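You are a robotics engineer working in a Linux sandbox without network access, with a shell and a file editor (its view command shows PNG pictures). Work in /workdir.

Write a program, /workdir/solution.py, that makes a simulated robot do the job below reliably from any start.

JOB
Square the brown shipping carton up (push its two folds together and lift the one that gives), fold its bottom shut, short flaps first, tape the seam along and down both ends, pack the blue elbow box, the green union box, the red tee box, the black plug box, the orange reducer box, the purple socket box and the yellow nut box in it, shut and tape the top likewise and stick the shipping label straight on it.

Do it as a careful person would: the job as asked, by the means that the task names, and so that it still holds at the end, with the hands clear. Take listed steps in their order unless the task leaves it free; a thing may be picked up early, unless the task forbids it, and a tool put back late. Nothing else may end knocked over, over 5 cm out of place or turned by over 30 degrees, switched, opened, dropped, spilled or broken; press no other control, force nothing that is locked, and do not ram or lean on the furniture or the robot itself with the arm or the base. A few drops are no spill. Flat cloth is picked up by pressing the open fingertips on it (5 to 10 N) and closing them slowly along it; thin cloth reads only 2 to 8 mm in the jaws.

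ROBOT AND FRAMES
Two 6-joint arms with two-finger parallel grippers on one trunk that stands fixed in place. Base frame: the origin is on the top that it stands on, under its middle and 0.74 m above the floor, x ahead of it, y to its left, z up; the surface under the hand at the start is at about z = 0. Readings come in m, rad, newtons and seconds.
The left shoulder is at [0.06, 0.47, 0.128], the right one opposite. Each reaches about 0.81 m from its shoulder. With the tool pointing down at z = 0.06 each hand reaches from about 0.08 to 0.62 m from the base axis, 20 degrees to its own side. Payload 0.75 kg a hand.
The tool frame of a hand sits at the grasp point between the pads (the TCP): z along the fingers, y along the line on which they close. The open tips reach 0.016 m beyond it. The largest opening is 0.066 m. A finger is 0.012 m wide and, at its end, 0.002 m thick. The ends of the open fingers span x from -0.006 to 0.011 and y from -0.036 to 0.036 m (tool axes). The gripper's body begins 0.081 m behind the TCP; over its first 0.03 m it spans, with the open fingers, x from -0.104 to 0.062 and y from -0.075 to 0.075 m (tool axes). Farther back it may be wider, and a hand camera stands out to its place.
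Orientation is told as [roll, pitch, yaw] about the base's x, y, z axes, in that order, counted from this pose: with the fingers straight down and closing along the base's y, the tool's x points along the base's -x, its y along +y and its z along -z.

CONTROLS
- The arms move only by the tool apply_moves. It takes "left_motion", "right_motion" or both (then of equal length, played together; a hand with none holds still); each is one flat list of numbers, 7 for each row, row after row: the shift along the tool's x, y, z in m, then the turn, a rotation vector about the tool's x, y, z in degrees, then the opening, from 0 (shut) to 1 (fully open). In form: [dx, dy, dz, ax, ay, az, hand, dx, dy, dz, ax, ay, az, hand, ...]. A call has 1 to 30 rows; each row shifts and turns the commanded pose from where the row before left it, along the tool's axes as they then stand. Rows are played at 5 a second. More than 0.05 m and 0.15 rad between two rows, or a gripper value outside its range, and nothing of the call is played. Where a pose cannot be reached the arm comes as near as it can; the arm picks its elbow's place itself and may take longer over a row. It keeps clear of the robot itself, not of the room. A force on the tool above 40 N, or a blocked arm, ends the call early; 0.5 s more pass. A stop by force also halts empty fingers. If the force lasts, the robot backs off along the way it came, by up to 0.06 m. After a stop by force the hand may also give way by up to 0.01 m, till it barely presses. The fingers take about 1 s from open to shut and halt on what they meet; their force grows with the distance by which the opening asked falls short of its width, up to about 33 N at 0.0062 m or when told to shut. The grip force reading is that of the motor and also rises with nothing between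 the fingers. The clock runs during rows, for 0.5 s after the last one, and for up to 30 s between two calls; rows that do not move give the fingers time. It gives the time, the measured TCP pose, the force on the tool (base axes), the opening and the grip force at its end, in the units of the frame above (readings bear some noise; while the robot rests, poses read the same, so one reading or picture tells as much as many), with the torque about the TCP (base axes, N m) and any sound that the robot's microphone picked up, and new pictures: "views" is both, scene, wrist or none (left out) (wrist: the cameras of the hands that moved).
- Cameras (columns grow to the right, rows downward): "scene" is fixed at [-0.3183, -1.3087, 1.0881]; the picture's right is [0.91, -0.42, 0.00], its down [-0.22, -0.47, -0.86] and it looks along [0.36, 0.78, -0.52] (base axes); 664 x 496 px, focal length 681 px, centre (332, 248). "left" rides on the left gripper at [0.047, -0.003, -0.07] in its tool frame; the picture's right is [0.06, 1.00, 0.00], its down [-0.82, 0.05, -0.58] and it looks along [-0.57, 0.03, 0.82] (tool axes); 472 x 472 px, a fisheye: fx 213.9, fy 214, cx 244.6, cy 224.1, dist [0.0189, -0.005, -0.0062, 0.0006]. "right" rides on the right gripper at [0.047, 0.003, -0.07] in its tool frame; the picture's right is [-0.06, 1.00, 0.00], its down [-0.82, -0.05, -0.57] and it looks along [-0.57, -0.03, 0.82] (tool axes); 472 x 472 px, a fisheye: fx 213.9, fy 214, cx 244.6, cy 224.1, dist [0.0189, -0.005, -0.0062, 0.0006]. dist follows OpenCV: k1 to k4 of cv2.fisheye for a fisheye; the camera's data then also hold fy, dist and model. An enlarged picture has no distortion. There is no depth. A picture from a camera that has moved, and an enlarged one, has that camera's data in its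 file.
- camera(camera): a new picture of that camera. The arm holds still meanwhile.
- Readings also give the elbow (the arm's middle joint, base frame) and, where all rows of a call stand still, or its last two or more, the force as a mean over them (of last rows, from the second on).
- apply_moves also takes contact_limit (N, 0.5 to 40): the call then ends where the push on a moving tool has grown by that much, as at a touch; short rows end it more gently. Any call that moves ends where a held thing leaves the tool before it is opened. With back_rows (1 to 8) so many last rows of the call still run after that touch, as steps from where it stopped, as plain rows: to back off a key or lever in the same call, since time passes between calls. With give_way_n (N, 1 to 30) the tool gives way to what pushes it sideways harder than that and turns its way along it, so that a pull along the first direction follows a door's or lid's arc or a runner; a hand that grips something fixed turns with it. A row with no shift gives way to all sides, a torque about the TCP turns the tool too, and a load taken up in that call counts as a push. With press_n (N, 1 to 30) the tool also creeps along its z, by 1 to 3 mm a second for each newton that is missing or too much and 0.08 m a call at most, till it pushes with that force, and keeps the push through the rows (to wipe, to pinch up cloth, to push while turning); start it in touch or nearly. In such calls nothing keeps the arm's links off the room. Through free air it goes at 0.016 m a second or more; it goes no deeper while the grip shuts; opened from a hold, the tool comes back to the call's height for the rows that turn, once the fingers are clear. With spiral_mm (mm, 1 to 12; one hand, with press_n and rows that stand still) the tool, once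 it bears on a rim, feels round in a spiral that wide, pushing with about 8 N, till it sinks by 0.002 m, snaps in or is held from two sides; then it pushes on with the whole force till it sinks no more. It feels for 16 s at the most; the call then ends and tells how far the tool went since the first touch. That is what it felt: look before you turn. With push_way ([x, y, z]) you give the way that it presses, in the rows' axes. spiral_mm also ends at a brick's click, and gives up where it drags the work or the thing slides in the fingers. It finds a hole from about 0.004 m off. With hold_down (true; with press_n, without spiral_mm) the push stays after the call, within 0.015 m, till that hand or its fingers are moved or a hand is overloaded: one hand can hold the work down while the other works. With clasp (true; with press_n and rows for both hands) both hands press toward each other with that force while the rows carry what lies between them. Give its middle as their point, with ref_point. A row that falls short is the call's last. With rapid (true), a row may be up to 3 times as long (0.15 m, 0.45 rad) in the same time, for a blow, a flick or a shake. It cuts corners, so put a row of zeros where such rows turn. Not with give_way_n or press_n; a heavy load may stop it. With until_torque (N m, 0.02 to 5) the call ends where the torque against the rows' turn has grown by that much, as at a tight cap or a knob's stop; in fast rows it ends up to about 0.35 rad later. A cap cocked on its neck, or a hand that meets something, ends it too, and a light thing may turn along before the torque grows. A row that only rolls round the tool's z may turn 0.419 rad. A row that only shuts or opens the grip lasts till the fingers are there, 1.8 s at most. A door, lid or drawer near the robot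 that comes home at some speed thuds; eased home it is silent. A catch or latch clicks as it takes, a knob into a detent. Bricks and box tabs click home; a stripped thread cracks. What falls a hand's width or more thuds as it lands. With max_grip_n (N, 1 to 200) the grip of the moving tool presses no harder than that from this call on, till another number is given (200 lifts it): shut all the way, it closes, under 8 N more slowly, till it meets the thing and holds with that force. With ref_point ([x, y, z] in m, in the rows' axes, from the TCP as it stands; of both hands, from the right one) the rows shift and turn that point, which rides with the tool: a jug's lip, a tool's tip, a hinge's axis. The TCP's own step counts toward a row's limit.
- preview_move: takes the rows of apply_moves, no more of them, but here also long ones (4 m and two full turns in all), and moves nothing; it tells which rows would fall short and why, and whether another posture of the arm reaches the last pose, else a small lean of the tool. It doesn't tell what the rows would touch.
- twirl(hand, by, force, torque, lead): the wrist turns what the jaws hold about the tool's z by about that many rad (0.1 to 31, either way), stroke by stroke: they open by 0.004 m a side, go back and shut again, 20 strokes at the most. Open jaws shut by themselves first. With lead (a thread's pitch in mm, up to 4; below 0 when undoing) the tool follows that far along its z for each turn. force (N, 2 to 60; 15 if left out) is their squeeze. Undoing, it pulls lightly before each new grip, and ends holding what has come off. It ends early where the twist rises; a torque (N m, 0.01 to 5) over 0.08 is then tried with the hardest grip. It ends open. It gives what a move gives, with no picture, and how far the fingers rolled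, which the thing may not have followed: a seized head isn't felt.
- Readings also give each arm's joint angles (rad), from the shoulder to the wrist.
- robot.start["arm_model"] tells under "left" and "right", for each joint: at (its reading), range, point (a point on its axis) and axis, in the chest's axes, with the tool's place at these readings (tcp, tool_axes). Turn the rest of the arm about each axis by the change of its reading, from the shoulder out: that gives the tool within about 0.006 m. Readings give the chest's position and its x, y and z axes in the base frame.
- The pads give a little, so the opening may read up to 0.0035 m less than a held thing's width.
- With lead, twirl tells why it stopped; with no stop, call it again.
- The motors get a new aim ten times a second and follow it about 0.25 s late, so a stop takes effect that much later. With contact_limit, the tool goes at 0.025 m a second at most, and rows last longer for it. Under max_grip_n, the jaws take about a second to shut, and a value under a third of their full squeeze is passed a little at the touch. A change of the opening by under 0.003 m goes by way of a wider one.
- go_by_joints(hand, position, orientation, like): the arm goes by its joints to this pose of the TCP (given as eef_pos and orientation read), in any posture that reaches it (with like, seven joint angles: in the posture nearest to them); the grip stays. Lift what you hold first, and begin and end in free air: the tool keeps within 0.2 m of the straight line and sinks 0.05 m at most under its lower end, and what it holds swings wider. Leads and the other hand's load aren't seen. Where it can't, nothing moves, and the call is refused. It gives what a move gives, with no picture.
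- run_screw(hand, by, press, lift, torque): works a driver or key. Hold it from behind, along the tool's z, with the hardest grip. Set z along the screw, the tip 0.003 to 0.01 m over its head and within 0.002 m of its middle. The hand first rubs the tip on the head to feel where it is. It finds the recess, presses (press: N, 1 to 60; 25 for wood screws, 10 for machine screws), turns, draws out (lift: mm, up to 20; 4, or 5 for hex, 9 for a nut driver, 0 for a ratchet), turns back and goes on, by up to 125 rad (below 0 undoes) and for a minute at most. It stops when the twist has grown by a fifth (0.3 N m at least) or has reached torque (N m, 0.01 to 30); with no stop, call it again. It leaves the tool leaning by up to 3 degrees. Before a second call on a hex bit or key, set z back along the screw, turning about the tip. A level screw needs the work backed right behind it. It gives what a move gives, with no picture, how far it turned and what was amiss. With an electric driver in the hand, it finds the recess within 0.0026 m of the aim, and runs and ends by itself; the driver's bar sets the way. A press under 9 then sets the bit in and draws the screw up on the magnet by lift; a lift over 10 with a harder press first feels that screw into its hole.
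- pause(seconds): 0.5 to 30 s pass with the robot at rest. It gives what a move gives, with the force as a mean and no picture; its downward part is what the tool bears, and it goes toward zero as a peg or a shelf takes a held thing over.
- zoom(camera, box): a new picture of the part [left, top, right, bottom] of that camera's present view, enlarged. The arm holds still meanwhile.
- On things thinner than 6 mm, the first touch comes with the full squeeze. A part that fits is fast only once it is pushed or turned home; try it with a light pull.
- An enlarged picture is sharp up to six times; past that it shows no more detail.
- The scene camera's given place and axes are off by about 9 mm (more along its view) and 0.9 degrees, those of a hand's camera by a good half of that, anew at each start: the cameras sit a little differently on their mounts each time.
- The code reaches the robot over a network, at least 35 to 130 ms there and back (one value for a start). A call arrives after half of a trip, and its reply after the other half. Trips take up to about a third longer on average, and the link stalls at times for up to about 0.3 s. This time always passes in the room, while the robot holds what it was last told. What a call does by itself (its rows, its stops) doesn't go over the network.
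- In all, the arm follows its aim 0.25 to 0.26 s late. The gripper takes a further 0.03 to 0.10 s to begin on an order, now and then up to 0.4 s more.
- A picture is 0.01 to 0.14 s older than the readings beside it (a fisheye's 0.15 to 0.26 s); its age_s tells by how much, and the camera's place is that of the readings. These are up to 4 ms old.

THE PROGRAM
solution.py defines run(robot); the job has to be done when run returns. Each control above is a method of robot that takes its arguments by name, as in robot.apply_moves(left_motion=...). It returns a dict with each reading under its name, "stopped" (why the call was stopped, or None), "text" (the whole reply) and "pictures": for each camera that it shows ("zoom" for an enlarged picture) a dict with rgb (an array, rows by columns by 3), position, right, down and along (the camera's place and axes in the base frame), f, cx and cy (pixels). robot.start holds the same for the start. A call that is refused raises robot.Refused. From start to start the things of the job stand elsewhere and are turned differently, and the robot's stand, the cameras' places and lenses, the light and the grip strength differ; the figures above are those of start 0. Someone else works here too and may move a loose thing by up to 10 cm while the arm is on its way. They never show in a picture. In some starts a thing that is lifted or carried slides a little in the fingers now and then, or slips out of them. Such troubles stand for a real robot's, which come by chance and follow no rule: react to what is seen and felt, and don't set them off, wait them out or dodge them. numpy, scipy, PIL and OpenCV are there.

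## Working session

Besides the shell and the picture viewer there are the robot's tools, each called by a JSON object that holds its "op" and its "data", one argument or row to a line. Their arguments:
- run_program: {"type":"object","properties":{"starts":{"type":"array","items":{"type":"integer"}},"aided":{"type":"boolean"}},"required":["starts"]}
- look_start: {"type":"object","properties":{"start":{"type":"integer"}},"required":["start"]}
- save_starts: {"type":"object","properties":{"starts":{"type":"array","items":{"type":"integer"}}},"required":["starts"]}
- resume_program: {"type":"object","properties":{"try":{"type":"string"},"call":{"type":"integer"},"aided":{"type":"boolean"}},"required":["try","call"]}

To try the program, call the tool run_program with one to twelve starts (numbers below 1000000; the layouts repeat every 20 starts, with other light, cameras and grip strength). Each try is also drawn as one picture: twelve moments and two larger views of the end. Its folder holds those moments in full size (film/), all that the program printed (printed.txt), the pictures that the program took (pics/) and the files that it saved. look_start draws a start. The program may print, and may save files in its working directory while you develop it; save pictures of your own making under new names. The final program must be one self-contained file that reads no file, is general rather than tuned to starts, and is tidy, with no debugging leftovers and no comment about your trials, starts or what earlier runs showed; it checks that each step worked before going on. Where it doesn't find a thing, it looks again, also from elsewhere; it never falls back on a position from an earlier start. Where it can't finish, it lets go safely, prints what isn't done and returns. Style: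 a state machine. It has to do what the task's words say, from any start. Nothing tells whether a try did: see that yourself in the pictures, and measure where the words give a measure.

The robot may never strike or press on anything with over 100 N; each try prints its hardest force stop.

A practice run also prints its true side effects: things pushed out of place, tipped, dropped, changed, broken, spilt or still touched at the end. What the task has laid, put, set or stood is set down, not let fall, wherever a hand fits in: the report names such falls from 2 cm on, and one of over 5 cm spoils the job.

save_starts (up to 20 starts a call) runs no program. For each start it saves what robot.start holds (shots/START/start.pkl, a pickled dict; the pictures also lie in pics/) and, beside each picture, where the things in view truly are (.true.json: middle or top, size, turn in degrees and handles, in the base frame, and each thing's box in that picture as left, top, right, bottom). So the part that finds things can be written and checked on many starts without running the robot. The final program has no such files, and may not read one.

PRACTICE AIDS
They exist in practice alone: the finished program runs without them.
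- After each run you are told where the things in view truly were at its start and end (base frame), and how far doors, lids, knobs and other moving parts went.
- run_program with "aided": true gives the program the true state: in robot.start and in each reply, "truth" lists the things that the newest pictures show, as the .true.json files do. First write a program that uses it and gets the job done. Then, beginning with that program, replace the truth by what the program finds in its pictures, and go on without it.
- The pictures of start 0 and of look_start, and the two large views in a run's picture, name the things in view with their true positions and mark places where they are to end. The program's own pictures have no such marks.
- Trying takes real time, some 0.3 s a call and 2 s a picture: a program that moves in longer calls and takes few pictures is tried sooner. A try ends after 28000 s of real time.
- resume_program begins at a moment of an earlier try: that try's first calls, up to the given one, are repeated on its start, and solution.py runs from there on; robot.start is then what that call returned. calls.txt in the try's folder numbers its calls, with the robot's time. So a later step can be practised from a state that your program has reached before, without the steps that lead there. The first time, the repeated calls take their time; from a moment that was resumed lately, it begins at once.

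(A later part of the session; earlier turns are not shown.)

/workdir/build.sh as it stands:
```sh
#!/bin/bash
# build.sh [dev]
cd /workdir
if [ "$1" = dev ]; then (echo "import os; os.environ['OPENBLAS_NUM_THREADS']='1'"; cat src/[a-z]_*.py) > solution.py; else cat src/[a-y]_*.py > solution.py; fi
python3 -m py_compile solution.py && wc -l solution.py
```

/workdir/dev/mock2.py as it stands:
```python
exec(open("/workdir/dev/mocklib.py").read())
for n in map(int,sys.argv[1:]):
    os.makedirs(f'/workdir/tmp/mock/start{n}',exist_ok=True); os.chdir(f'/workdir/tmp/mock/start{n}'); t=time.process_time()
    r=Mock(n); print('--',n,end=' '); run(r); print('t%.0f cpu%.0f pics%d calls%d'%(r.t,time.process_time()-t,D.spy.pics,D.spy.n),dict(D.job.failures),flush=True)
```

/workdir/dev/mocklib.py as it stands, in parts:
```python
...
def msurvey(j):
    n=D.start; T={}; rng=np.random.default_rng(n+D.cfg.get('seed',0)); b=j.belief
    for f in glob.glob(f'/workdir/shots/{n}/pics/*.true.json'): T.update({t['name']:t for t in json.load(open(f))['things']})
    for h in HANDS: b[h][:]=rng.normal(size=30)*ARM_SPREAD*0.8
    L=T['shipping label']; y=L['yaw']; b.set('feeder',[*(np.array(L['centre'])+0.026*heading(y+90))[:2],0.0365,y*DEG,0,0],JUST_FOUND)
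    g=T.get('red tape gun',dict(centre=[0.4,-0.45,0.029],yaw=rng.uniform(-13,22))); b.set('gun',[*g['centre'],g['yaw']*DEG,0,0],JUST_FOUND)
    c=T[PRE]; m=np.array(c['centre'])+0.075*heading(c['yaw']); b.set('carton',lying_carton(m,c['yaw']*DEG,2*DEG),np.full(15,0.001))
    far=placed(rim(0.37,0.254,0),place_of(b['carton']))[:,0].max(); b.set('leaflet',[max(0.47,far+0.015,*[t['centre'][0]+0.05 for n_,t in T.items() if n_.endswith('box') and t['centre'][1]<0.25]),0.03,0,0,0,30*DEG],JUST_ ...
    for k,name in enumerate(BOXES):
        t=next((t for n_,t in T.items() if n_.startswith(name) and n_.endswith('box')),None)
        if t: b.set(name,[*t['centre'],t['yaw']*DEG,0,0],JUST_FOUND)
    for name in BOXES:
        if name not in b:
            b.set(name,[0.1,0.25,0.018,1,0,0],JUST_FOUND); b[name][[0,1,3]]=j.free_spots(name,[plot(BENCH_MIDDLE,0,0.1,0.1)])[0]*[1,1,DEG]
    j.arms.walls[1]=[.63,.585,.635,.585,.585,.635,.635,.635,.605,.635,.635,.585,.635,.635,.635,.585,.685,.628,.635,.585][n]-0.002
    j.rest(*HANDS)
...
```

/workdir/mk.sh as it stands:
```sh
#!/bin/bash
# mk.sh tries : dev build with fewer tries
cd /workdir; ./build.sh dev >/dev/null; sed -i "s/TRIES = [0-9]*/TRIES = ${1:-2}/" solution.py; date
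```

```bash
cd /workdir && sed -i "s/n+D.cfg.get('seed',0)/n+100*int(os.environ.get('MSEED',0))/" dev/mocklib.py && sed -i "s/^_jr=.*/_jr=np.random.default_rng(int(os.environ.get('MSEED',0)))/" dev/mock_extra.py && sed -i "s#tmp/mock/start{n}#tmp/mock/s{os.environ.get(\"MSEED\",0)}/start{n}#g" dev/mock2.py && ./mk.sh 4 && rm -rf tmp/src_084 && cp -r src tmp/src_084 && (nohup nice -n 19 bash -c 'for s in 2 3; do echo seed $s; MSEED=$s python3 dev/mock2.py $(seq 0 19); done' > tmp/mockC.txt 2>&1 &)
```

```text
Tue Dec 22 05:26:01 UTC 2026
```

{"op": "run_program", "data": {
  "starts": [30,31,32,33,34,35,38,39,20,21,22,23],
  "aided": true
}}

```text
start 30: the program ran to its end; ended at 1035 s after 558 calls; force stops 0; side effects: none; picture: runs/084_start30/film.png
truly, at the start (base frame, m): brown shipping carton middle [0.381, 0.106, 0.002], turned -90.0 degrees; blue elbow box middle [0.335, 0.287, 0.018], turned -140.0 degrees; brown shipping carton inside top [0.336, 0.106, 0.079], turned -90.0 degrees; green union box middle [0.29, 0.414, 0.018], turned -81.0 degrees; red tee box middle [0.549, 0.378, 0.018], turned -123.0 degrees; black plug box middle [0.473, 0.454, 0.018], turned -174.0 degrees; orange reducer box middle [0.16, 0.297, 0.018], turned 15.0 degrees; purple socket box middle [0.225, 0.388, 0.018], turned 87.0 degrees; yellow nut box middle [0.174, 0.169, 0.018], turned -85.0 degrees; shipping label middle [0.243, -0.218, 0.075], turned -113.0 degrees; red tape gun middle [0.361, -0.424, 0.029], turned 5.0 degrees; label feeder middle [0.267, -0.228, 0.038], turned -113.0 degrees; orange t-shirt middle [0.23, -0.793, 0.026]; brown shipping carton left bottom flap middle [0.296, 0.142, 0.008], turned to 0.0 degrees (shut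 90.0, open 0.0); brown shipping carton left wall middle [0.381, 0.141, 0.008], turned to 2.0 degrees (shut 90.0, open 0.0); brown shipping carton right wall middle [0.38, -0.079, 0.004], turned to 2.0 degrees (shut 90.0, open 0.0)
truly, at the end (base frame, m): brown shipping carton middle [0.389, 0.028, 0.052], turned -49.0 degrees; shipping label middle [0.359, -0.014, 0.105], turned 43.0 degrees; red tape gun middle [0.365, -0.427, 0.029], turned -8.0 degrees; label feeder middle [0.267, -0.228, 0.038], turned -113.0 degrees; brown shipping carton right wall middle [0.407, -0.109, 0.052], turned to 87.6 degrees (shut 90.0, open 0.0); brown shipping carton right top flap middle [0.381, -0.081, 0.099], turned to 89.7 degrees (shut 90.0, open 0.0); brown shipping carton back top flap middle [0.307, -0.052, 0.103], turned to 89.9 degrees (shut 90.0, open 0.0); brown shipping carton back wall middle [0.278, -0.078, 0.052], turned to 92.4 degrees (shut 90.0, open 0.0); brown shipping carton left wall middle [0.259, 0.059, 0.052], turned to 87.6 degrees (shut 90.0, open 0.0); brown shipping carton left top flap middle [0.286, 0.032, 0.099], turned to 89.7 degrees (shut 90.0, open 0.0); carton leaflet middle [0.613, 0.097, 0.133], turned -86.0 degrees; brown shipping carton front top flap middle [0.36, 0.003, 0.103], turned to 89.9 degrees (shut 90.0, open 0.0); orange t-shirt middle [0.23, -0.793, 0.026]
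truly, parts that move: brown shipping carton left bottom flap turns from 90 (shut) to 0 (open) degrees: 0 at the start, 0 to 101.5 on the way, 89.7 at the end; brown shipping carton left wall turns from 90 (shut) to 0 (open) degrees: 2 at the start, 2 to 135 on the way, 87.6 at the end; brown shipping carton right wall turns from 90 (shut) to 0 (open) degrees: 2 at the start, 2 to 135 on the way, 87.6 at the end; brown shipping carton left top flap turns from 90 (shut) to 0 (open) degrees: 0 at the start, 0 to 97.9 on the way, 89.7 at the end; brown shipping carton front bottom flap turns from 90 (shut) to 0 (open) degrees: 0 at the start, -1.3 to 90.3 on the way, 90 at the end; brown shipping carton front top flap turns from 90 (shut) to 0 (open) degrees: 0 at the start, -84.4 to 90.3 on the way, 89.9 at the end; brown shipping carton back wall turns from 90 (shut) to 0 (open) degrees: 178 at the start, 45 to 178 on the way, 92.4 at the end; brown shipping carton back bottom flap turns from 90 (shut) to 0 (open) degrees: 0 at the start, -3.4 to 90.3 on the way, 90 at the end
The carton is packed, sealed and labelled.

start 31: the program ran to its end; ended at 1150 s after 592 calls; force stops 9, the hardest at 40 N; side effects: none; picture: runs/084_start31/film.png
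truly, at the start (base frame, m): brown shipping carton middle [0.348, 0.081, 0.002], turned -84.0 degrees; blue elbow box middle [0.357, 0.284, 0.018], turned -81.0 degrees; brown shipping carton inside top [0.303, 0.077, 0.079], turned -84.0 degrees; green union box middle [0.266, 0.449, 0.018], turned -173.0 degrees; red tee box middle [0.135, 0.048, 0.018], turned 167.0 degrees; black plug box middle [0.233, 0.343, 0.018], turned 175.0 degrees; orange reducer box middle [0.547, 0.212, 0.018], turned -9.0 degrees; purple socket box middle [0.142, 0.165, 0.018], turned 52.0 degrees; yellow nut box middle [0.454, 0.305, 0.018], turned 163.0 degrees; shipping label middle [0.372, -0.276, 0.075], turned -101.0 degrees; red tape gun middle [0.455, -0.487, 0.029], turned 1.0 degrees; label feeder middle [0.398, -0.281, 0.038], turned -101.0 degrees; brown shipping carton left wall middle [0.344, 0.116, 0.008], turned to 2.0 degrees (shut 90.0, open 0.0); brown shipping carton left top flap middle [0.429, 0.125, 0.008], turned to 0.0 degrees (shut 90.0, open 0.0); brown shipping carton left bottom flap middle [0.26, 0.108, 0.008], turned to 0.0 degrees (shut 90.0, open 0.0); brown shipping carton right bottom flap middle [0.282, -0.111, 0.004], turned to -0.0 degrees (shut 90.0, open 0.0)
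truly, at the end (base frame, m): brown shipping carton middle [0.422, 0.059, 0.052], turned -49.0 degrees; shipping label middle [0.372, -0.276, 0.075], turned -101.0 degrees; label feeder middle [0.398, -0.281, 0.038], turned -101.0 degrees; red tape gun middle [0.209, 0.246, 0.087], turned 141.0 degrees; brown shipping carton left wall middle [0.292, 0.09, 0.052], turned to 87.5 degrees (shut 90.0, open 0.0); brown shipping carton left top flap middle [0.319, 0.063, 0.099], turned to 90.0 degrees (shut 90.0, open 0.0); brown shipping carton right wall middle [0.44, -0.078, 0.052], turned to 87.5 degrees (shut 90.0, open 0.0); brown shipping carton right top flap middle [0.413, -0.05, 0.099], turned to 90.0 degrees (shut 90.0, open 0.0); brown shipping carton front top flap middle [0.393, 0.034, 0.103], turned to 90.3 degrees (shut 90.0, open 0.0); brown shipping carton back wall middle [0.31, -0.047, 0.052], turned to 92.5 degrees (shut 90.0, open 0.0); brown shipping carton back top flap middle [0.339, -0.022, 0.103], turned to 90.2 degrees (shut 90.0, open 0.0)
truly, parts that move: brown shipping carton left wall turns from 90 (shut) to 0 (open) degrees: 2 at the start, 2 to 135 on the way, 87.5 at the end; brown shipping carton left top flap turns from 90 (shut) to 0 (open) degrees: 0 at the start, 0 to 100.3 on the way, 90 at the end; brown shipping carton left bottom flap turns from 90 (shut) to 0 (open) degrees: 0 at the start, 0 to 101.2 on the way, 89.7 at the end; brown shipping carton right bottom flap turns from 90 (shut) to 0 (open) degrees: -0 at the start, -0 to 94.8 on the way, 89.7 at the end; brown shipping carton front top flap turns from 90 (shut) to 0 (open) degrees: 0 at the start, -85.4 to 90.3 on the way, 90.3 at the end; brown shipping carton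 front bottom flap turns from 90 (shut) to 0 (open) degrees: 0 at the start, -5.3 to 90.3 on the way, 90 at the end; brown shipping carton back bottom flap turns from 90 (shut) to 0 (open) degrees: 0 at the start, -4 to 90.3 on the way, 90 at the end; brown shipping carton back wall turns from 90 (shut) to 0 (open) degrees: 178 at the start, 45 to 178 on the way, 92.5 at the end
tape: a move was stopped: stopped in row 4 (right hand): the force on the tool passed its limit at 40 N (the readings are from after the stop); the commanded pose is now the measured one
return_gun: an arm met something on its way
tape: a move was stopped: stopped in row 4 (right hand): the force on the tool passed its limit at 40 N (the readings are from after the stop); the commanded pose is now the measured one
return_gun: an arm met something on its way
return_gun: an arm met something on its way
return_gun: an arm met something on its way
Not done: tape the top, stick the label on straight and flat

start 32: the program ran to its end; ended at 1080 s after 562 calls; force stops 8, the hardest at 40 N; side effects: none; picture: runs/084_start32/film.png
truly, at the start (base frame, m): brown shipping carton middle [0.364, 0.108, 0.002], turned -90.0 degrees; blue elbow box middle [0.27, 0.538, 0.018], turned -24.0 degrees; brown shipping carton inside top [0.319, 0.108, 0.079], turned -90.0 degrees; green union box middle [0.252, 0.298, 0.018], turned -36.0 degrees; red tee box middle [0.488, 0.435, 0.018], turned -62.0 degrees; black plug box middle [0.423, 0.347, 0.018], turned -146.0 degrees; orange reducer box middle [0.14, 0.148, 0.018], turned -14.0 degrees; purple socket box middle [0.256, 0.4, 0.018], turned 43.0 degrees; yellow nut box middle [0.599, 0.293, 0.018], turned 71.0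 degrees; shipping label middle [0.307, -0.234, 0.075], turned -88.0 degrees; red tape gun middle [0.329, -0.403, 0.029], turned 11.0 degrees; label feeder middle [0.333, -0.233, 0.038], turned -88.0 degrees; orange t-shirt middle [0.23, -0.793, 0.026]; brown shipping carton left bottom flap middle [0.279, 0.143, 0.008], turned to 0.0 degrees (shut 90.0, open 0.0); brown shipping carton left wall middle [0.364, 0.143, 0.008], turned to 2.0 degrees (shut 90.0, open 0.0); brown shipping carton front bottom flap middle [0.275, 0.108, 0.002], turned to 0.0 degrees (shut 90.0, open 0.0)
truly, at the end (base frame, m): brown shipping carton middle [0.391, 0.032, 0.052], turned -56.0 degrees; blue elbow box middle [0.313, -0.057, 0.024], turned 36.0 degrees; brown shipping carton inside top [0.327, -0.011, 0.008], turned -56.0 degrees; green union box middle [0.378, -0.026, 0.025], turned 37.0 degrees; orange reducer box middle [0.285, -0.012, 0.06], turned -146.0 degrees; purple socket box middle [0.309, -0.051, 0.059], turned 34.0 degrees; yellow nut box middle [0.346, 0.018, 0.059], turned -145.0 degrees; shipping label middle [0.307, -0.234, 0.075], turned -88.0 degrees; red tape gun middle [0.302, 0.322, 0.029], turned -132.0 degrees; label feeder middle [0.333, -0.233, 0.038], turned -88.0 degrees; brown shipping carton right wall middle [0.391, -0.107, 0.052], turned to 87.5 degrees (shut 90.0, open 0.0); brown shipping carton right top flap middle [0.368, -0.076, 0.099], turned to 90.0 degrees (shut 90.0, open 0.0); brown shipping carton left wall middle [0.266, 0.079, 0.052], turned to 87.5 degrees (shut 90.0, open 0.0); brown shipping carton left top flap middle [0.289, 0.049, 0.099], turned to 90.0 degrees (shut 90.0, open 0.0); brown shipping carton back top flap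 middle [0.298, -0.038, 0.103], turned to 90.2 degrees (shut 90.0, open 0.0); brown shipping carton right bottom flap middle [0.368, -0.076, 0.005], turned to 89.7 degrees (shut 90.0, open 0.0)
truly, parts that move: brown shipping carton left bottom flap turns from 90 (shut) to 0 (open) degrees: 0 at the start, 0 to 101.1 on the way, 89.7 at the end; brown shipping carton left wall turns from 90 (shut) to 0 (open) degrees: 2 at the start, 2 to 135 on the way, 87.5 at the end; brown shipping carton front bottom flap turns from 90 (shut) to 0 (open) degrees: 0 at the start, -3.3 to 90.3 on the way, 90 at the end; brown shipping carton left top flap turns from 90 (shut) to 0 (open) degrees: 0 at the start, 0 to 97.8 on the way, 90 at the end; brown shipping carton back wall turns from 90 (shut) to 0 (open) degrees: 178 at the start, 45 to 178 on the way, 92.5 at the end; brown shipping carton back bottom flap turns from 90 (shut) to 0 (open) degrees: 0 at the start, -2.7 to 90.3 on the way, 90 at the end; brown shipping carton right bottom flap turns from 90 (shut) to 0 (open) degrees: -0 at the start, -0 to 95.4 on the way, 89.7 at the end; brown shipping carton front top flap turns from 90 (shut) to 0 (open) degrees: 0 at the start, -85.7 to 90.3 on the way, 90.3 at the end
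fold: a move was stopped: stopped in row 8 (left hand): the force on the tool passed its limit at 40 N (the readings are from after the stop); the commanded pose is now the measured one
tape: a move was stopped: stopped in row 10 (right hand): the force on the tool passed its limit at 40 N (the readings are from after the stop); the commanded pose is now the measured one
return_gun: an arm met something on its way
return_gun: an arm met something on its way
return_gun: an arm met something on its way
return_gun: an arm met something on its way
Not done: tape the top, stick the label on straight and flat

start 33: the program ran to its end; ended at 1069 s after 590 calls; force stops 0; side effects: none; picture: runs/084_start33/film.png
truly, at the start (base frame, m): brown shipping carton middle [0.344, 0.11, 0.002], turned -91.0 degrees; blue elbow box middle [0.252, 0.266, 0.018], turned -86.0 degrees; brown shipping carton inside top [0.3, 0.111, 0.079], turned -91.0 degrees; green union box middle [0.127, 0.174, 0.018], turned 174.0 degrees; red tee box middle [0.342, 0.282, 0.018], turned -146.0 degrees; black plug box middle [0.469, 0.388, 0.018], turned 122.0 degrees; orange reducer box middle [0.432, 0.49, 0.018], turned 107.0 degrees; purple socket box middle [0.259, 0.375, 0.018], turned -158.0 degrees; yellow nut box middle [0.245, 0.461, 0.018], turned -63.0 degrees; shipping label middle [0.225, -0.235, 0.075], turned -81.0 degrees; red tape gun middle [0.508, -0.308, 0.029], turned 0.0 degrees; label feeder middle [0.25, -0.231, 0.038], turned -81.0 degrees; brown shipping carton left wall middle [0.345, 0.145, 0.008], turned to 2.0 degrees (shut 90.0, open 0.0); orange t-shirt middle [0.23, -0.793, 0.026]; brown shipping carton left bottom flap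 middle [0.26, 0.146, 0.008], turned to 0.0 degrees (shut 90.0, open 0.0); brown shipping carton left top flap middle [0.43, 0.144, 0.008], turned to 0.0 degrees (shut 90.0, open 0.0)
truly, at the end (base frame, m): brown shipping carton middle [0.386, 0.028, 0.052], turned -50.0 degrees; shipping label middle [0.358, -0.013, 0.105], turned 42.0 degrees; red tape gun middle [0.511, -0.302, 0.029], turned -17.0 degrees; label feeder middle [0.251, -0.231, 0.038], turned -81.0 degrees; brown shipping carton right wall middle [0.401, -0.11, 0.052], turned to 87.6 degrees (shut 90.0, open 0.0); brown shipping carton right top flap middle [0.375, -0.081, 0.099], turned to 89.9 degrees (shut 90.0, open 0.0); brown shipping carton back top flap middle [0.302, -0.051, 0.103], turned to 90.1 degrees (shut 90.0, open 0.0); brown shipping carton back wall middle [0.272, -0.076, 0.052], turned to 92.4 degrees (shut 90.0, open 0.0); brown shipping carton left wall middle [0.257, 0.062, 0.052], turned to 87.6 degrees (shut 90.0, open 0.0); brown shipping carton left top flap middle [0.283, 0.033, 0.099], turned to 89.9 degrees (shut 90.0, open 0.0); carton leaflet middle [0.619, 0.099, 0.133], turned -89.0 degrees; brown shipping carton front top flap middle [0.357, 0.003, 0.103], turned to 90.2 degrees (shut 90.0, open 0.0); orange t-shirt middle [0.23, -0.793, 0.026]
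truly, parts that move: brown shipping carton left wall turns from 90 (shut) to 0 (open) degrees: 2 at the start, 2 to 135 on the way, 87.6 at the end; brown shipping carton left bottom flap turns from 90 (shut) to 0 (open) degrees: 0 at the start, 0 to 99.2 on the way, 89.7 at the end; brown shipping carton left top flap turns from 90 (shut) to 0 (open) degrees: 0 at the start, 0 to 97.2 on the way, 89.9 at the end; brown shipping carton front top flap turns from 90 (shut) to 0 (open) degrees: 0 at the start, -81 to 90.3 on the way, 90.2 at the end; brown shipping carton front bottom flap turns from 90 (shut) to 0 (open) degrees: 0 at the start, 0 to 90.3 on the way, 90 at the end; brown shipping carton back wall turns from 90 (shut) to 0 (open) degrees: 178 at the start, 45 to 178 on the way, 92.4 at the end; brown shipping carton back bottom flap turns from 90 (shut) to 0 (open) degrees: 0 at the start, -3.4 to 90.3 on the way, 90 at the end; brown shipping carton right bottom flap turns from 90 (shut) to 0 (open) degrees: -0 at the start, -0 to 101.1 on the way, 89.7 at the end
The carton is packed, sealed and labelled.

start 34: the program ran to its end; ended at 1184 s after 610 calls; force stops 0; side effects: none; picture: runs/084_start34/film.png
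truly, at the start (base frame, m): brown shipping carton middle [0.33, 0.108, 0.002], turned -102.0 degrees; blue elbow box middle [0.161, 0.129, 0.018], turned -179.0 degrees; brown shipping carton inside top [0.287, 0.117, 0.079], turned -102.0 degrees; green union box middle [0.256, 0.29, 0.018], turned 177.0 degrees; red tee box middle [0.39, 0.277, 0.018], turned -81.0 degrees; black plug box middle [0.586, 0.236, 0.018], turned -11.0 degrees; orange reducer box middle [0.268, 0.365, 0.018], turned -14.0 degrees; purple socket box middle [0.3, 0.467, 0.018], turned 109.0 degrees; yellow nut box middle [0.385, 0.37, 0.018], turned 141.0 degrees; shipping label middle [0.343, -0.231, 0.075], turned -89.0 degrees; red tape gun middle [0.343, -0.409, 0.029], turned 3.0 degrees; label feeder middle [0.369, -0.231, 0.038], turned -89.0 degrees; brown shipping carton left bottom flap middle [0.255, 0.16, 0.008], turned to 0.0 degrees (shut 90.0, open 0.0); brown shipping carton left wall middle [0.338, 0.142, 0.008], turned to 2.0 degrees (shut 90.0, open 0.0); brown shipping carton front bottom flap middle [0.244, 0.127, 0.002], turned to 0.0 degrees (shut 90.0, open 0.0); brown shipping carton left top flap middle [0.421, 0.125, 0.008], turned to 0.0 degrees (shut 90.0, open 0.0)
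truly, at the end (base frame, m): brown shipping carton middle [0.387, 0.049, 0.052], turned -50.0 degrees; shipping label middle [0.356, 0.013, 0.105], turned 39.0 degrees; red tape gun middle [0.344, -0.408, 0.029], turned 21.0 degrees; label feeder middle [0.369, -0.231, 0.038], turned -89.0 degrees; brown shipping carton right wall middle [0.401, -0.089, 0.052], turned to 87.5 degrees (shut 90.0, open 0.0); brown shipping carton right top flap middle [0.376, -0.06, 0.099], turned to 89.8 degrees (shut 90.0, open 0.0); brown shipping carton left wall middle [0.258, 0.083, 0.052], turned to 87.5 degrees (shut 90.0, open 0.0); brown shipping carton left top flap middle [0.284, 0.055, 0.099], turned to 89.8 degrees (shut 90.0, open 0.0); brown shipping carton back top flap middle [0.302, -0.03, 0.103], turned to 90.0 degrees (shut 90.0, open 0.0); brown shipping carton back wall middle [0.273, -0.054, 0.052], turned to 92.5 degrees (shut 90.0, open 0.0); brown shipping carton front top flap middle [0.357, 0.024, 0.103], turned to 90.1 degrees (shut 90.0, open 0.0)
truly, parts that move: brown shipping carton left bottom flap turns from 90 (shut) to 0 (open) degrees: 0 at the start, 0 to 97.6 on the way, 89.7 at the end; brown shipping carton left wall turns from 90 (shut) to 0 (open) degrees: 2 at the start, 2 to 135 on the way, 87.5 at the end; brown shipping carton front bottom flap turns from 90 (shut) to 0 (open) degrees: 0 at the start, -1 to 90.3 on the way, 90 at the end; brown shipping carton left top flap turns from 90 (shut) to 0 (open) degrees: 0 at the start, 0 to 94.6 on the way, 89.8 at the end; brown shipping carton back wall turns from 90 (shut) to 0 (open) degrees: 178 at the start, 45 to 178 on the way, 92.5 at the end; brown shipping carton back bottom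 flap turns from 90 (shut) to 0 (open) degrees: 0 at the start, -1.6 to 90.3 on the way, 90 at the end; brown shipping carton right wall turns from 90 (shut) to 0 (open) degrees: 2 at the start, 2 to 135 on the way, 87.5 at the end; brown shipping carton back top flap turns from 90 (shut) to 0 (open) degrees: 0 at the start, -85.7 to 90.3 on the way, 90 at the end
The carton is packed, sealed and labelled.

start 35: the program ran to its end; ended at 914 s after 492 calls; force stops 3, the hardest at 45 N; side effects: none; picture: runs/084_start35/film.png
truly, at the start (base frame, m): brown shipping carton middle [0.235, 0.057, 0.002], turned -111.0 degrees; blue elbow box middle [0.543, 0.258, 0.018], turned -122.0 degrees; brown shipping carton inside top [0.194, 0.074, 0.079], turned -111.0 degrees; green union box middle [0.27, 0.245, 0.018], turned 32.0 degrees; red tee box middle [0.426, 0.273, 0.018], turned -101.0 degrees; black plug box middle [0.488, 0.409, 0.018], turned -88.0 degrees; orange reducer box middle [0.225, 0.352, 0.018], turned -69.0 degrees; purple socket box middle [0.232, 0.452, 0.018], turned -71.0 degrees; yellow nut box middle [0.399, 0.368, 0.018], turned 170.0 degrees; shipping label middle [0.323, -0.283, 0.075], turned -77.0 degrees; red tape gun middle [0.452, -0.485, 0.029], turned 13.0 degrees; label feeder middle [0.349, -0.277, 0.038], turned -77.0 degrees; brown shipping carton left bottom flap middle [0.169, 0.121, 0.008], turned to 0.0 degrees (shut 90.0, open 0.0); brown shipping carton left wall middle [0.248, 0.09, 0.008], turned to 2.0 degrees (shut 90.0, open 0.0); brown shipping carton right top flap middle [0.247, -0.146, 0.004], turned to -0.0 degrees (shut 90.0, open 0.0); brown shipping carton left top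 flap middle [0.327, 0.059, 0.008], turned to 0.0 degrees (shut 90.0, open 0.0)
truly, at the end (base frame, m): brown shipping carton middle [0.426, -0.028, 0.052], turned -94.0 degrees; orange reducer box middle [0.306, -0.044, 0.059], turned 0.0 degrees; purple socket box middle [0.382, -0.008, 0.059], turned 177.0 degrees; yellow nut box middle [0.378, -0.054, 0.06], turned -3.0 degrees; shipping label middle [0.323, -0.283, 0.075], turned -77.0 degrees; red tape gun middle [0.45, -0.489, 0.029], turned 29.0 degrees; label feeder middle [0.349, -0.277, 0.038], turned -77.0 degrees; brown shipping carton right wall middle [0.341, -0.137, 0.052], turned to 87.5 degrees (shut 90.0, open 0.0); brown shipping carton right top flap middle [0.342, -0.098, 0.1], turned to 88.7 degrees (shut 90.0, open 0.0); brown shipping carton left wall middle [0.357, 0.087, 0.052], turned to 87.5 degrees (shut 90.0, open 0.0); brown shipping carton left top flap middle [0.356, 0.049, 0.103], turned to 84.9 degrees (shut 90.0, open 0.0); brown shipping carton right bottom flap middle [0.342, -0.098, 0.005], turned to 89.7 degrees (shut 90.0, open 0.0); brown shipping carton front top flap middle [0.43, -0.028, 0.141], turned to -6.3 degrees (shut 90.0, open 0.0); brown shipping carton back top flap middle [0.301, -0.025, 0.128], turned to 49.3 degrees (shut 90.0, open 0.0); brown shipping carton left bottom flap middle [0.356, 0.048, 0.005], turned to 89.7 degrees (shut 90.0, open 0.0)
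truly, parts that move: brown shipping carton left bottom flap turns from 90 (shut) to 0 (open) degrees: 0 at the start, 0 to 101.6 on the way, 89.7 at the end; brown shipping carton left wall turns from 90 (shut) to 0 (open) degrees: 2 at the start, 2 to 135 on the way, 87.5 at the end; brown shipping carton right top flap turns from 90 (shut) to 0 (open) degrees: -0 at the start, -0 to 99.9 on the way, 88.7 at the end; brown shipping carton left top flap turns from 90 (shut) to 0 (open) degrees: 0 at the start, 0 to 99.4 on the way, 84.9 at the end; brown shipping carton back top flap turns from 90 (shut) to 0 (open) degrees: 0 at the start, -84.9 to 90.3 on the way, 49.3 at the end; brown shipping carton front bottom flap turns from 90 (shut) to 0 (open) degrees: 0 at the start, -3 to 90.3 on the way, 90 at the end; brown shipping carton front top flap turns from 90 (shut) to 0 (open) degrees: 0 at the start, -83.3 to 19.7 on the way, -6.3 at the end; brown shipping carton back bottom flap turns from 90 (shut) to 0 (open) degrees: 0 at the start, -2.8 to 90.3 on the way, 90 at the end
fold: a move was stopped: stopped in row 7 (left hand): the force on the tool passed its limit at 40 N (the readings are from after the stop); the commanded pose is now the measured one
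fold: a move was stopped: stopped in row 7 (left hand): the force on the tool passed its limit at 42 N (the readings are from after the stop); the commanded pose is now the measured one
fold: a move was stopped: stopped in row 7 (left hand): the force on the tool passed its limit at 45 N (the readings are from after the stop); the commanded pose is now the measured one
fold: the left arm has no way to do this
Not done: fold the top, tape the top, stick the label on straight and flat

start 38: the program ran to its end; ended at 1356 s after 712 calls; force stops 1, the hardest at 48 N; side effects: none; picture: runs/084_start38/film.png
truly, at the start (base frame, m): brown shipping carton middle [0.332, 0.102, 0.002], turned -83.0 degrees; blue elbow box middle [0.578, 0.381, 0.018], turned -113.0 degrees; brown shipping carton inside top [0.287, 0.096, 0.079], turned -83.0 degrees; green union box middle [0.096, 0.302, 0.018], turned -29.0 degrees; red tee box middle [0.288, 0.373, 0.018], turned -111.0 degrees; black plug box middle [0.376, 0.433, 0.018], turned 132.0 degrees; orange reducer box middle [0.237, 0.264, 0.018], turned 14.0 degrees; purple socket box middle [0.242, 0.517, 0.018], turned -142.0 degrees; yellow nut box middle [0.378, 0.3, 0.018], turned 43.0 degrees; shipping label middle [0.33, -0.223, 0.075], turned -85.0 degrees; red tape gun middle [0.465, -0.431, 0.029], turned -5.0 degrees; label feeder middle [0.356, -0.221, 0.038], turned -85.0 degrees; brown shipping carton left wall middle [0.327, 0.137, 0.008], turned to 2.0 degrees (shut 90.0, open 0.0); brown shipping carton left bottom flap middle [0.243, 0.126, 0.008], turned to 0.0 degrees (shut 90.0, open 0.0); brown shipping carton left top flap middle [0.412, 0.147, 0.008], turned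 to 0.0 degrees (shut 90.0, open 0.0); brown shipping carton front bottom flap middle [0.243, 0.091, 0.002], turned to 0.0 degrees (shut 90.0, open 0.0)
truly, at the end (base frame, m): brown shipping carton middle [0.405, 0.049, 0.052], turned -49.0 degrees; blue elbow box middle [0.341, -0.048, 0.024], turned 43.0 degrees; brown shipping carton inside top [0.346, -0.001, 0.008], turned -49.0 degrees; green union box middle [0.39, 0.0, 0.024], turned -138.0 degrees; orange reducer box middle [0.338, -0.044, 0.06], turned 42.0 degrees; purple socket box middle [0.304, -0.01, 0.06], turned -137.0 degrees; yellow nut box middle [0.357, 0.036, 0.06], turned -138.0 degrees; shipping label middle [0.33, -0.223, 0.075], turned -85.0 degrees; red tape gun middle [0.416, -0.432, 0.055], turned -72.0 degrees; label feeder middle [0.356, -0.221, 0.038], turned -85.0 degrees; brown shipping carton left wall middle [0.276, 0.082, 0.052], turned to 87.6 degrees (shut 90.0, open 0.0); brown shipping carton left top flap middle [0.302, 0.054, 0.1], turned to 88.7 degrees (shut 90.0, open 0.0); brown shipping carton right wall middle [0.421, -0.088, 0.052], turned to 87.6 degrees (shut 90.0, open 0.0); brown shipping carton right top flap middle [0.395, -0.06, 0.1], turned to 88.7 degrees (shut 90.0, open 0.0); brown shipping carton front top flap middle [0.382, 0.029, 0.126], turned to 52.9 degrees (shut 90.0, open 0.0); brown shipping carton back top flap middle [0.315, -0.036, 0.126], turned to 52.8 degrees (shut 90.0, open 0.0)
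truly, parts that move: brown shipping carton left wall turns from 90 (shut) to 0 (open) degrees: 2 at the start, 2 to 135 on the way, 87.6 at the end; brown shipping carton left bottom flap turns from 90 (shut) to 0 (open) degrees: 0 at the start, 0 to 103.8 on the way, 89.7 at the end; brown shipping carton left top flap turns from 90 (shut) to 0 (open) degrees: 0 at the start, 0 to 102.2 on the way, 88.7 at the end; brown shipping carton front bottom flap turns from 90 (shut) to 0 (open) degrees: 0 at the start, -1.6 to 90.3 on the way, 90 at the end; brown shipping carton front top flap turns from 90 (shut) to 0 (open) degrees: 0 at the start, -87.5 to 90.3 on the way, 52.9 at the end; brown shipping carton back wall turns from 90 (shut) to 0 (open) degrees: 178 at the start, 45 to 178 on the way, 92.4 at the end; brown shipping carton back bottom flap turns from 90 (shut) to 0 (open) degrees: 0 at the start, -1.6 to 90.3 on the way, 90 at the end; brown shipping carton right bottom flap turns from 90 (shut) to 0 (open) degrees: -0 at the start, -0 to 95.5 on the way, 89.7 at the end
make_room: a move was stopped: stopped in row 7 (left hand): the force on the tool passed its limit at 48 N (the readings are from after the stop); the commanded pose is now the measured one
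tape: the tape did not take on the far end
tape: the tape did not take on the far end
tape: the tape did not take on the far end
tape: the tape did not take on the far end
Not done: tape the top, stick the label on straight and flat

start 39: the program ran to its end; ended at 1172 s after 630 calls; force stops 8, the hardest at 40 N; side effects: none; picture: runs/084_start39/film.png
truly, at the start (base frame, m): brown shipping carton middle [0.295, 0.059, 0.002], turned -95.0 degrees; blue elbow box middle [0.113, 0.099, 0.018], turned 82.0 degrees; brown shipping carton inside top [0.251, 0.063, 0.079], turned -95.0 degrees; green union box middle [0.26, 0.3, 0.018], turned -64.0 degrees; red tee box middle [0.13, 0.214, 0.018], turned -139.0 degrees; black plug box middle [0.139, 0.334, 0.018], turned -136.0 degrees; orange reducer box middle [0.349, 0.333, 0.018], turned 14.0 degrees; purple socket box middle [0.382, 0.238, 0.018], turned 40.0 degrees; yellow nut box middle [0.259, 0.454, 0.018], turned -33.0 degrees; shipping label middle [0.174, -0.283, 0.075], turned -78.0 degrees; brown shipping carton back wall middle [0.283, -0.09, 0.011], turned to 178.0 degrees (shut 90.0, open 0.0); brown shipping carton left wall middle [0.298, 0.094, 0.008], turned to 2.0 degrees (shut 90.0, open 0.0); brown shipping carton front bottom flap middle [0.207, 0.066, 0.002], turned to 0.0 degrees (shut 90.0, open 0.0); brown shipping carton front top flap middle [0.384, 0.052, 0.002], turned to 0.0 degrees (shut 90.0, open 0.0); brown shipping carton back bottom flap middle [0.195, -0.083, 0.011], turned to 0.0 degrees (shut 90.0, open 0.0); brown shipping carton back top flap middle [0.372, -0.098, 0.011], turned to 0.0 degrees (shut 90.0, open 0.0)
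truly, at the end (base frame, m): brown shipping carton middle [0.37, 0.047, 0.057], turned -56.0 degrees; blue elbow box middle [0.27, 0.005, 0.025], turned -151.0 degrees; brown shipping carton inside top [0.307, 0.005, 0.01], turned -56.0 degrees; red tee box middle [0.347, -0.006, 0.027], turned -150.0 degrees; black plug box middle [0.321, 0.042, 0.027], turned -144.0 degrees; orange reducer box middle [0.292, -0.042, 0.061], turned 36.0 degrees; purple socket box middle [0.267, 0.001, 0.061], turned -149.0 degrees; yellow nut box middle [0.346, -0.004, 0.063], turned -151.0 degrees; shipping label middle [0.174, -0.283, 0.075], turned -78.0 degrees; red tape gun middle [0.366, 0.22, 0.029], turned 131.0 degrees; label feeder middle [0.2, -0.278, 0.038], turned -78.0 degrees; brown shipping carton right wall middle [0.37, -0.092, 0.055], turned to 87.5 degrees (shut 90.0, open 0.0); brown shipping carton right top flap middle [0.346, -0.062, 0.102], turned to 88.7 degrees (shut 90.0, open 0.0); brown shipping carton left wall middle [0.245, 0.094, 0.055], turned to 87.5 degrees (shut 90.0, open 0.0); brown shipping carton left top flap middle [0.266, 0.062, 0.102], turned to 88.7 degrees (shut 90.0, open 0.0); brown shipping carton front top flap middle [0.342, 0.028, 0.13], turned to 52.8 degrees (shut 90.0, open 0.0)
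truly, parts that move: brown shipping carton back wall turns from 90 (shut) to 0 (open) degrees: 178 at the start, 45 to 178 on the way, 92.5 at the end; brown shipping carton left wall turns from 90 (shut) to 0 (open) degrees: 2 at the start, 2 to 135 on the way, 87.5 at the end; brown shipping carton front bottom flap turns from 90 (shut) to 0 (open) degrees: 0 at the start, -4.5 to 90.3 on the way, 88.1 at the end; brown shipping carton front top flap turns from 90 (shut) to 0 (open) degrees: 0 at the start, -69.6 to 90.3 on the way, 52.8 at the end; brown shipping carton back bottom flap turns from 90 (shut) to 0 (open) degrees: 0 at the start, -4.8 to 90.3 on the way, 87.8 at the end; brown shipping carton back top flap turns from 90 (shut) to 0 (open) degrees: 0 at the start, -93.7 to 90.3 on the way, 51.4 at the end; brown shipping carton left top flap turns from 90 (shut) to 0 (open) degrees: 0 at the start, 0 to 98.6 on the way, 88.7 at the end; brown shipping carton right top flap turns from 90 (shut) to 0 (open) degrees: -0 at the start, -0 to 99.3 on the way, 88.7 at the end
pack: the red slipped out of the fingers
pack: the left hand jammed at 'above'
pack: the orange slipped out of the fingers
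pack: the purple slipped out of the fingers
pack: the yellow slipped out of the fingers
tape: a move was stopped: stopped in row 10 (right hand): the force on the tool passed its limit at 40 N (the readings are from after the stop); the commanded pose is now the measured one
return_gun: an arm met something on its way
return_gun: an arm met something on its way
return_gun: an arm met something on its way
return_gun: an arm met something on its way
Not done: tape the top, stick the label on straight and flat

start 20: the program ran to its end; ended at 1176 s after 630 calls; force stops 0; side effects: none; picture: runs/084_start20/film.png
truly, at the start (base frame, m): brown shipping carton middle [0.282, 0.129, 0.002], turned -74.0 degrees; blue elbow box middle [0.271, 0.304, 0.018], turned 67.0 degrees; brown shipping carton inside top [0.239, 0.117, 0.079], turned -74.0 degrees; green union box middle [0.476, 0.09, 0.018], turned 132.0 degrees; red tee box middle [0.359, 0.332, 0.018], turned 120.0 degrees; black plug box middle [0.463, 0.178, 0.018], turned 139.0 degrees; orange reducer box middle [0.188, 0.378, 0.018], turned -2.0 degrees; purple socket box middle [0.523, 0.38, 0.018], turned -111.0 degrees; yellow nut box middle [0.285, 0.446, 0.018], turned 159.0 degrees; shipping label middle [0.268, -0.219, 0.075], turned -90.0 degrees; red tape gun middle [0.382, -0.39, 0.029], turned -13.0 degrees; label feeder middle [0.294, -0.219, 0.038], turned -90.0 degrees; brown shipping carton left top flap middle [0.354, 0.185, 0.008], turned to 0.0 degrees (shut 90.0, open 0.0); brown shipping carton left wall middle [0.272, 0.162, 0.008], turned to 2.0 degrees (shut 90.0, open 0.0); brown shipping carton front top flap middle [0.367, 0.152, 0.002], turned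 to 0.0 degrees (shut 90.0, open 0.0); brown shipping carton left bottom flap middle [0.191, 0.14, 0.008], turned to 0.0 degrees (shut 90.0, open 0.0)
truly, at the end (base frame, m): brown shipping carton middle [0.41, 0.032, 0.052], turned -50.0 degrees; shipping label middle [0.338, -0.047, 0.105], turned 40.0 degrees; red tape gun middle [0.382, -0.395, 0.029], turned -30.0 degrees; label feeder middle [0.294, -0.219, 0.038], turned -90.0 degrees; brown shipping carton right wall middle [0.425, -0.106, 0.052], turned to 87.6 degrees (shut 90.0, open 0.0); brown shipping carton right top flap middle [0.399, -0.077, 0.099], turned to 89.9 degrees (shut 90.0, open 0.0); brown shipping carton back top flap middle [0.325, -0.047, 0.103], turned to 90.3 degrees (shut 90.0, open 0.0); brown shipping carton left wall middle [0.281, 0.066, 0.052], turned to 87.6 degrees (shut 90.0, open 0.0); brown shipping carton back wall middle [0.296, -0.072, 0.052], turned to 92.4 degrees (shut 90.0, open 0.0); brown shipping carton left top flap middle [0.307, 0.037, 0.099], turned to 89.9 degrees (shut 90.0, open 0.0); brown shipping carton front top flap middle [0.381, 0.007, 0.103], turned to 90.2 degrees (shut 90.0, open 0.0); brown shipping carton back bottom flap middle [0.325, -0.047, 0.002], turned to 90.0 degrees (shut 90.0, open 0.0); orange t-shirt middle [0.23, -0.793, 0.026]
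truly, parts that move: brown shipping carton left top flap turns from 90 (shut) to 0 (open) degrees: 0 at the start, 0 to 100.7 on the way, 89.9 at the end; brown shipping carton left wall turns from 90 (shut) to 0 (open) degrees: 2 at the start, 2 to 135 on the way, 87.6 at the end; brown shipping carton front top flap turns from 90 (shut) to 0 (open) degrees: 0 at the start, -86.6 to 90.3 on the way, 90.2 at the end; brown shipping carton left bottom flap turns from 90 (shut) to 0 (open) degrees: 0 at the start, 0 to 101.8 on the way, 89.7 at the end; brown shipping carton front bottom flap turns from 90 (shut) to 0 (open) degrees: 0 at the start, -10.2 to 90.3 on the way, 90 at the end; brown shipping carton back wall turns from 90 (shut) to 0 (open) degrees: 178 at the start, 45 to 178 on the way, 92.4 at the end; brown shipping carton back bottom flap turns from 90 (shut) to 0 (open) degrees: 0 at the start, -6.6 to 90.3 on the way, 90 at the end; brown shipping carton back top flap turns from 90 (shut) to 0 (open) degrees: 0 at the start, -85.3 to 90.3 on the way, 90.3 at the end
The carton is packed, sealed and labelled.

start 21: the program ran to its end; ended at 352 s after 197 calls; force stops 1, the hardest at 42 N; side effects: none; picture: runs/084_start21/film.png
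truly, at the start (base frame, m): brown shipping carton middle [0.18, 0.066, 0.002], turned -86.0 degrees; blue elbow box middle [0.288, 0.231, 0.018], turned 93.0 degrees; brown shipping carton inside top [0.135, 0.062, 0.079], turned -86.0 degrees; green union box middle [0.455, 0.255, 0.018], turned 0.0 degrees; red tee box middle [0.18, 0.283, 0.018], turned -67.0 degrees; black plug box middle [0.385, 0.334, 0.018], turned 122.0 degrees; orange reducer box middle [0.074, 0.299, 0.018], turned -124.0 degrees; purple socket box middle [0.064, 0.202, 0.018], turned 83.0 degrees; yellow nut box middle [0.295, 0.378, 0.018], turned 58.0 degrees; shipping label middle [0.296, -0.29, 0.075], turned -74.0 degrees; red tape gun middle [0.347, -0.464, 0.029], turned -4.0 degrees; label feeder middle [0.321, -0.283, 0.038], turned -74.0 degrees; brown shipping carton right top flap middle [0.278, -0.112, 0.004], turned to -0.0 degrees (shut 90.0, open 0.0)
truly, at the end (base frame, m): blue elbow box middle [0.46, 0.478, 0.018], turned -150.0 degrees; brown shipping carton inside top [0.235, 0.199, 0.079], turned -99.0 degrees; green union box middle [0.455, 0.255, 0.018], turned 0.0 degrees; red tee box middle [0.448, 0.39, 0.018], turned -29.0 degrees; black plug box middle [0.385, 0.334, 0.018], turned 122.0 degrees; orange reducer box middle [0.074, 0.299, 0.018], turned -124.0 degrees; purple socket box middle [0.031, 0.222, 0.018], turned 151.0 degrees; yellow nut box middle [0.341, 0.447, 0.018], turned 61.0 degrees; shipping label middle [0.296, -0.29, 0.075], turned -74.0 degrees; red tape gun middle [0.347, -0.464, 0.029], turned -4.0 degrees; label feeder middle [0.321, -0.283, 0.038], turned -74.0 degrees; brown shipping carton left wall middle [0.285, 0.227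, 0.008], turned to 2.0 degrees (shut 90.0, open 0.0); brown shipping carton left top flap middle [0.369, 0.213, 0.008], turned to 0.0 degrees (shut 90.0, open 0.0); brown shipping carton left bottom flap middle [0.201, 0.24, 0.008], turned to 0.0 degrees (shut 90.0, open 0.0); brown shipping carton front top flap middle [0.367, 0.178, 0.002], turned to 0.0 degrees (shut 90.0, open 0.0); brown shipping carton front bottom flap middle [0.192, 0.206, 0.002], turned to 0.0 degrees (shut 90.0, open 0.0)
truly, parts that move: brown shipping carton right top flap turns from 90 (shut) to 0 (open) degrees: -0 at the start, -0 to -0 on the way, -0 at the end; brown shipping carton left top flap turns from 90 (shut) to 0 (open) degrees: 0 at the start, 0 to 0 on the way, 0 at the end; brown shipping carton front top flap turns from 90 (shut) to 0 (open) degrees: 0 at the start, 0 to 0 on the way, 0 at the end; brown shipping carton left wall turns from 90 (shut) to 0 (open) degrees: 2 at the start, 2 to 2 on the way, 2 at the end; brown shipping carton right wall turns from 90 (shut) to 0 (open) degrees: 2 at the start, 2 to 2 on the way, 2 at the end; brown shipping carton back top flap turns from 90 (shut) to 0 (open) degrees: 0 at the start, 0 to 0.2 on the way, 0.2 at the end; brown shipping carton left bottom flap turns from 90 (shut) to 0 (open) degrees: 0 at the start, 0 to 0 on the way, 0 at the end; brown shipping carton front bottom flap turns from 90 (shut) to 0 (open) degrees: 0 at the start, 0 to 0 on the way, 0 at the end
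square: a move was stopped: stopped in row 6 (right hand): the force on the tool passed its limit at 42 N (the readings are from after the stop); the commanded pose is now the measured one
square: the carton is not to be seen
square: the carton is not to be seen
square: the carton is not to be seen
Not done: square the carton, fold the bottom, tape the bottom, pack the boxes, fold the top, tape the top, stick the label on straight and flat

start 22: the program ran to its end; ended at 1140 s after 621 calls; force stops 0; side effects: none; picture: runs/084_start22/film.png
truly, at the start (base frame, m): brown shipping carton middle [0.307, 0.112, 0.002], turned -79.0 degrees; blue elbow box middle [0.214, 0.41, 0.018], turned -96.0 degrees; brown shipping carton inside top [0.263, 0.104, 0.079], turned -79.0 degrees; green union box middle [0.561, 0.32, 0.018], turned 167.0 degrees; red tee box middle [0.405, 0.283, 0.018], turned 99.0 degrees; black plug box middle [0.303, 0.304, 0.018], turned -114.0 degrees; orange reducer box middle [0.426, 0.385, 0.018], turned -32.0 degrees; purple socket box middle [0.118, 0.233, 0.018], turned -48.0 degrees; yellow nut box middle [0.39, 0.498, 0.018], turned 64.0 degrees; shipping label middle [0.34, -0.22, 0.075], turned -94.0 degrees; red tape gun middle [0.337, -0.429, 0.029], turned 22.0 degrees; label feeder middle [0.366, -0.222, 0.038], turned -94.0 degrees; orange t-shirt middle [0.23, -0.793, 0.026]; brown shipping carton left top flap middle [0.384, 0.163, 0.008], turned to 0.0 degrees (shut 90.0, open 0.0); brown shipping carton left wall middle [0.3, 0.147, 0.008], turned to 2.0 degrees (shut 90.0, open 0.0)
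truly, at the end (base frame, m): brown shipping carton middle [0.38, 0.082, 0.052], turned -45.0 degrees; shipping label middle [0.317, -0.005, 0.105], turned 45.0 degrees; red tape gun middle [0.342, -0.436, 0.029], turned 35.0 degrees; label feeder middle [0.366, -0.222, 0.038], turned -94.0 degrees; brown shipping carton left top flap middle [0.277, 0.079, 0.099], turned to 90.0 degrees (shut 90.0, open 0.0); brown shipping carton left wall middle [0.249, 0.104, 0.052], turned to 87.5 degrees (shut 90.0, open 0.0); brown shipping carton front top flap middle [0.353, 0.055, 0.103], turned to 90.2 degrees (shut 90.0, open 0.0); brown shipping carton right wall middle [0.407, -0.054, 0.052], turned to 87.5 degrees (shut 90.0, open 0.0); brown shipping carton right top flap middle [0.379, -0.028, 0.099], turned to 90.0 degrees (shut 90.0, open 0.0); brown shipping carton back wall middle [0.276, -0.031, 0.052], turned to 92.5 degrees (shut 90.0, open 0.0); brown shipping carton back top flap middle [0.303, -0.004, 0.103], turned to 90.3 degrees (shut 90.0, open 0.0); orange t-shirt middle [0.23, -0.793, 0.026]
truly, parts that move: brown shipping carton left top flap turns from 90 (shut) to 0 (open) degrees: 0 at the start, 0 to 99.7 on the way, 90 at the end; brown shipping carton left wall turns from 90 (shut) to 0 (open) degrees: 2 at the start, 2 to 135 on the way, 87.5 at the end; brown shipping carton front top flap turns from 90 (shut) to 0 (open) degrees: 0 at the start, -84.5 to 90.3 on the way, 90.2 at the end; brown shipping carton left bottom flap turns from 90 (shut) to 0 (open) degrees: 0 at the start, 0 to 101.3 on the way, 89.7 at the end; brown shipping carton front bottom flap turns from 90 (shut) to 0 (open) degrees: 0 at the start, -3.4 to 90.3 on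 the way, 90 at the end; brown shipping carton back wall turns from 90 (shut) to 0 (open) degrees: 178 at the start, 45 to 178 on the way, 92.5 at the end; brown shipping carton back top flap turns from 90 (shut) to 0 (open) degrees: 0 at the start, -86 to 90.3 on the way, 90.3 at the end; brown shipping carton back bottom flap turns from 90 (shut) to 0 (open) degrees: 0 at the start, -2.9 to 90.3 on the way, 90 at the end
The carton is packed, sealed and labelled.

start 23: the program ran to its end; ended at 1242 s after 672 calls; force stops 7, the hardest at 40 N; side effects: none; picture: runs/084_start23/film.png
truly, at the start (base frame, m): brown shipping carton middle [0.335, 0.054, 0.002], turned -92.0 degrees; blue elbow box middle [0.09, 0.319, 0.018], turned -146.0 degrees; brown shipping carton inside top [0.29, 0.056, 0.079], turned -92.0 degrees; green union box middle [0.424, 0.428, 0.018], turned -91.0 degrees; red tee box middle [0.394, 0.314, 0.018], turned 160.0 degrees; black plug box middle [0.165, 0.222, 0.018], turned 73.0 degrees; orange reducer box middle [0.187, 0.328, 0.018], turned 77.0 degrees; purple socket box middle [0.071, 0.217, 0.018], turned 2.0 degrees; yellow nut box middle [0.252, 0.241, 0.018], turned 55.0 degrees; shipping label middle [0.227, -0.267, 0.075], turned -106.0 degrees; red tape gun middle [0.467, -0.445, 0.029], turned 5.0 degrees; label feeder middle [0.252, -0.274, 0.038], turned -106.0 degrees; brown shipping carton right top flap middle [0.412, -0.134, 0.004], turned to -0.0 degrees (shut 90.0, open 0.0); brown shipping carton right wall middle [0.327, -0.131, 0.004], turned to 2.0 degrees (shut 90.0, open 0.0); brown shipping carton back top flap middle [0.417, -0.099, 0.011], turned to 0.0 degrees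 (shut 90.0, open 0.0); brown shipping carton back wall middle [0.329, -0.096, 0.011], turned to 178.0 degrees (shut 90.0, open 0.0)
truly, at the end (base frame, m): brown shipping carton middle [0.405, 0.005, 0.052], turned -63.0 degrees; blue elbow box middle [0.354, 0.01, 0.024], turned 27.0 degrees; brown shipping carton inside top [0.336, -0.029, 0.008], turned -63.0 degrees; green union box middle [0.291, -0.023, 0.024], turned 27.0 degrees; orange reducer box middle [0.291, -0.024, 0.06], turned 25.0 degrees; purple socket box middle [0.319, -0.065, 0.06], turned 27.0 degrees; yellow nut box middle [0.38, -0.037, 0.06], turned 26.0 degrees; shipping label middle [0.227, -0.267, 0.075], turned -106.0 degrees; red tape gun middle [0.465, -0.451, 0.029], turned -15.0 degrees; label feeder middle [0.252, -0.274, 0.038], turned -106.0 degrees; brown shipping carton right wall middle [0.387, -0.129, 0.052], turned to 90.0 degrees (shut 90.0, open 0.0); brown shipping carton right top flap middle [0.37, -0.095, 0.099], turned to 89.9 degrees (shut 90.0, open 0.0); brown shipping carton left wall middle [0.286, 0.071, 0.052], turned to 90.0 degrees (shut 90.0, open 0.0); brown shipping carton right bottom flap middle [0.37, -0.095, 0.005], turned to 89.7 degrees (shut 90.0, open 0.0); brown shipping carton back top flap middle [0.302, -0.046, 0.103], turned to 90.2 degrees (shut 90.0, open 0.0); brown shipping carton left top flap middle [0.303, 0.037, 0.099], turned to 89.9 degrees (shut 90.0, open 0.0)
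truly, parts that move: brown shipping carton right top flap turns from 90 (shut) to 0 (open) degrees: -0 at the start, -0 to 99.3 on the way, 89.9 at the end; brown shipping carton right wall turns from 90 (shut) to 0 (open) degrees: 2 at the start, 2 to 135 on the way, 90 at the end; brown shipping carton back top flap turns from 90 (shut) to 0 (open) degrees: 0 at the start, -86.1 to 90.3 on the way, 90.2 at the end; brown shipping carton back wall turns from 90 (shut) to 0 (open) degrees: 178 at the start, 45 to 178 on the way, 90 at the end; brown shipping carton left wall turns from 90 (shut) to 0 (open) degrees: 2 at the start, 2 to 135 on the way, 90 at the end; brown shipping carton left top flap turns from 90 (shut) to 0 (open) degrees: 0 at the start, 0 to 102.1 on the way, 89.9 at the end; brown shipping carton right bottom flap turns from 90 (shut) to 0 (open) degrees: -0 at the start, -0 to 100.5 on the way, 89.7 at the end; brown shipping carton left bottom flap turns from 90 (shut) to 0 (open) degrees: 0 at the start, 0 to 100.9 on the way, 89.7 at the end
make_room: the red slipped out of the fingers
return_gun: the gun slipped out of the fingers
pack: the left hand jammed at 'above'
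pack: the left arm has no way to do this
tape: a move was stopped: stopped in row 10 (right hand): the force on the tool passed its limit at 40 N (the readings are from after the stop); the commanded pose is now the measured one
return_gun: an arm met something on its way
return_gun: an arm met something on its way
return_gun: an arm met something on its way
return_gun: an arm met something on its way
Not done: tape the top, stick the label on straight and flat
```

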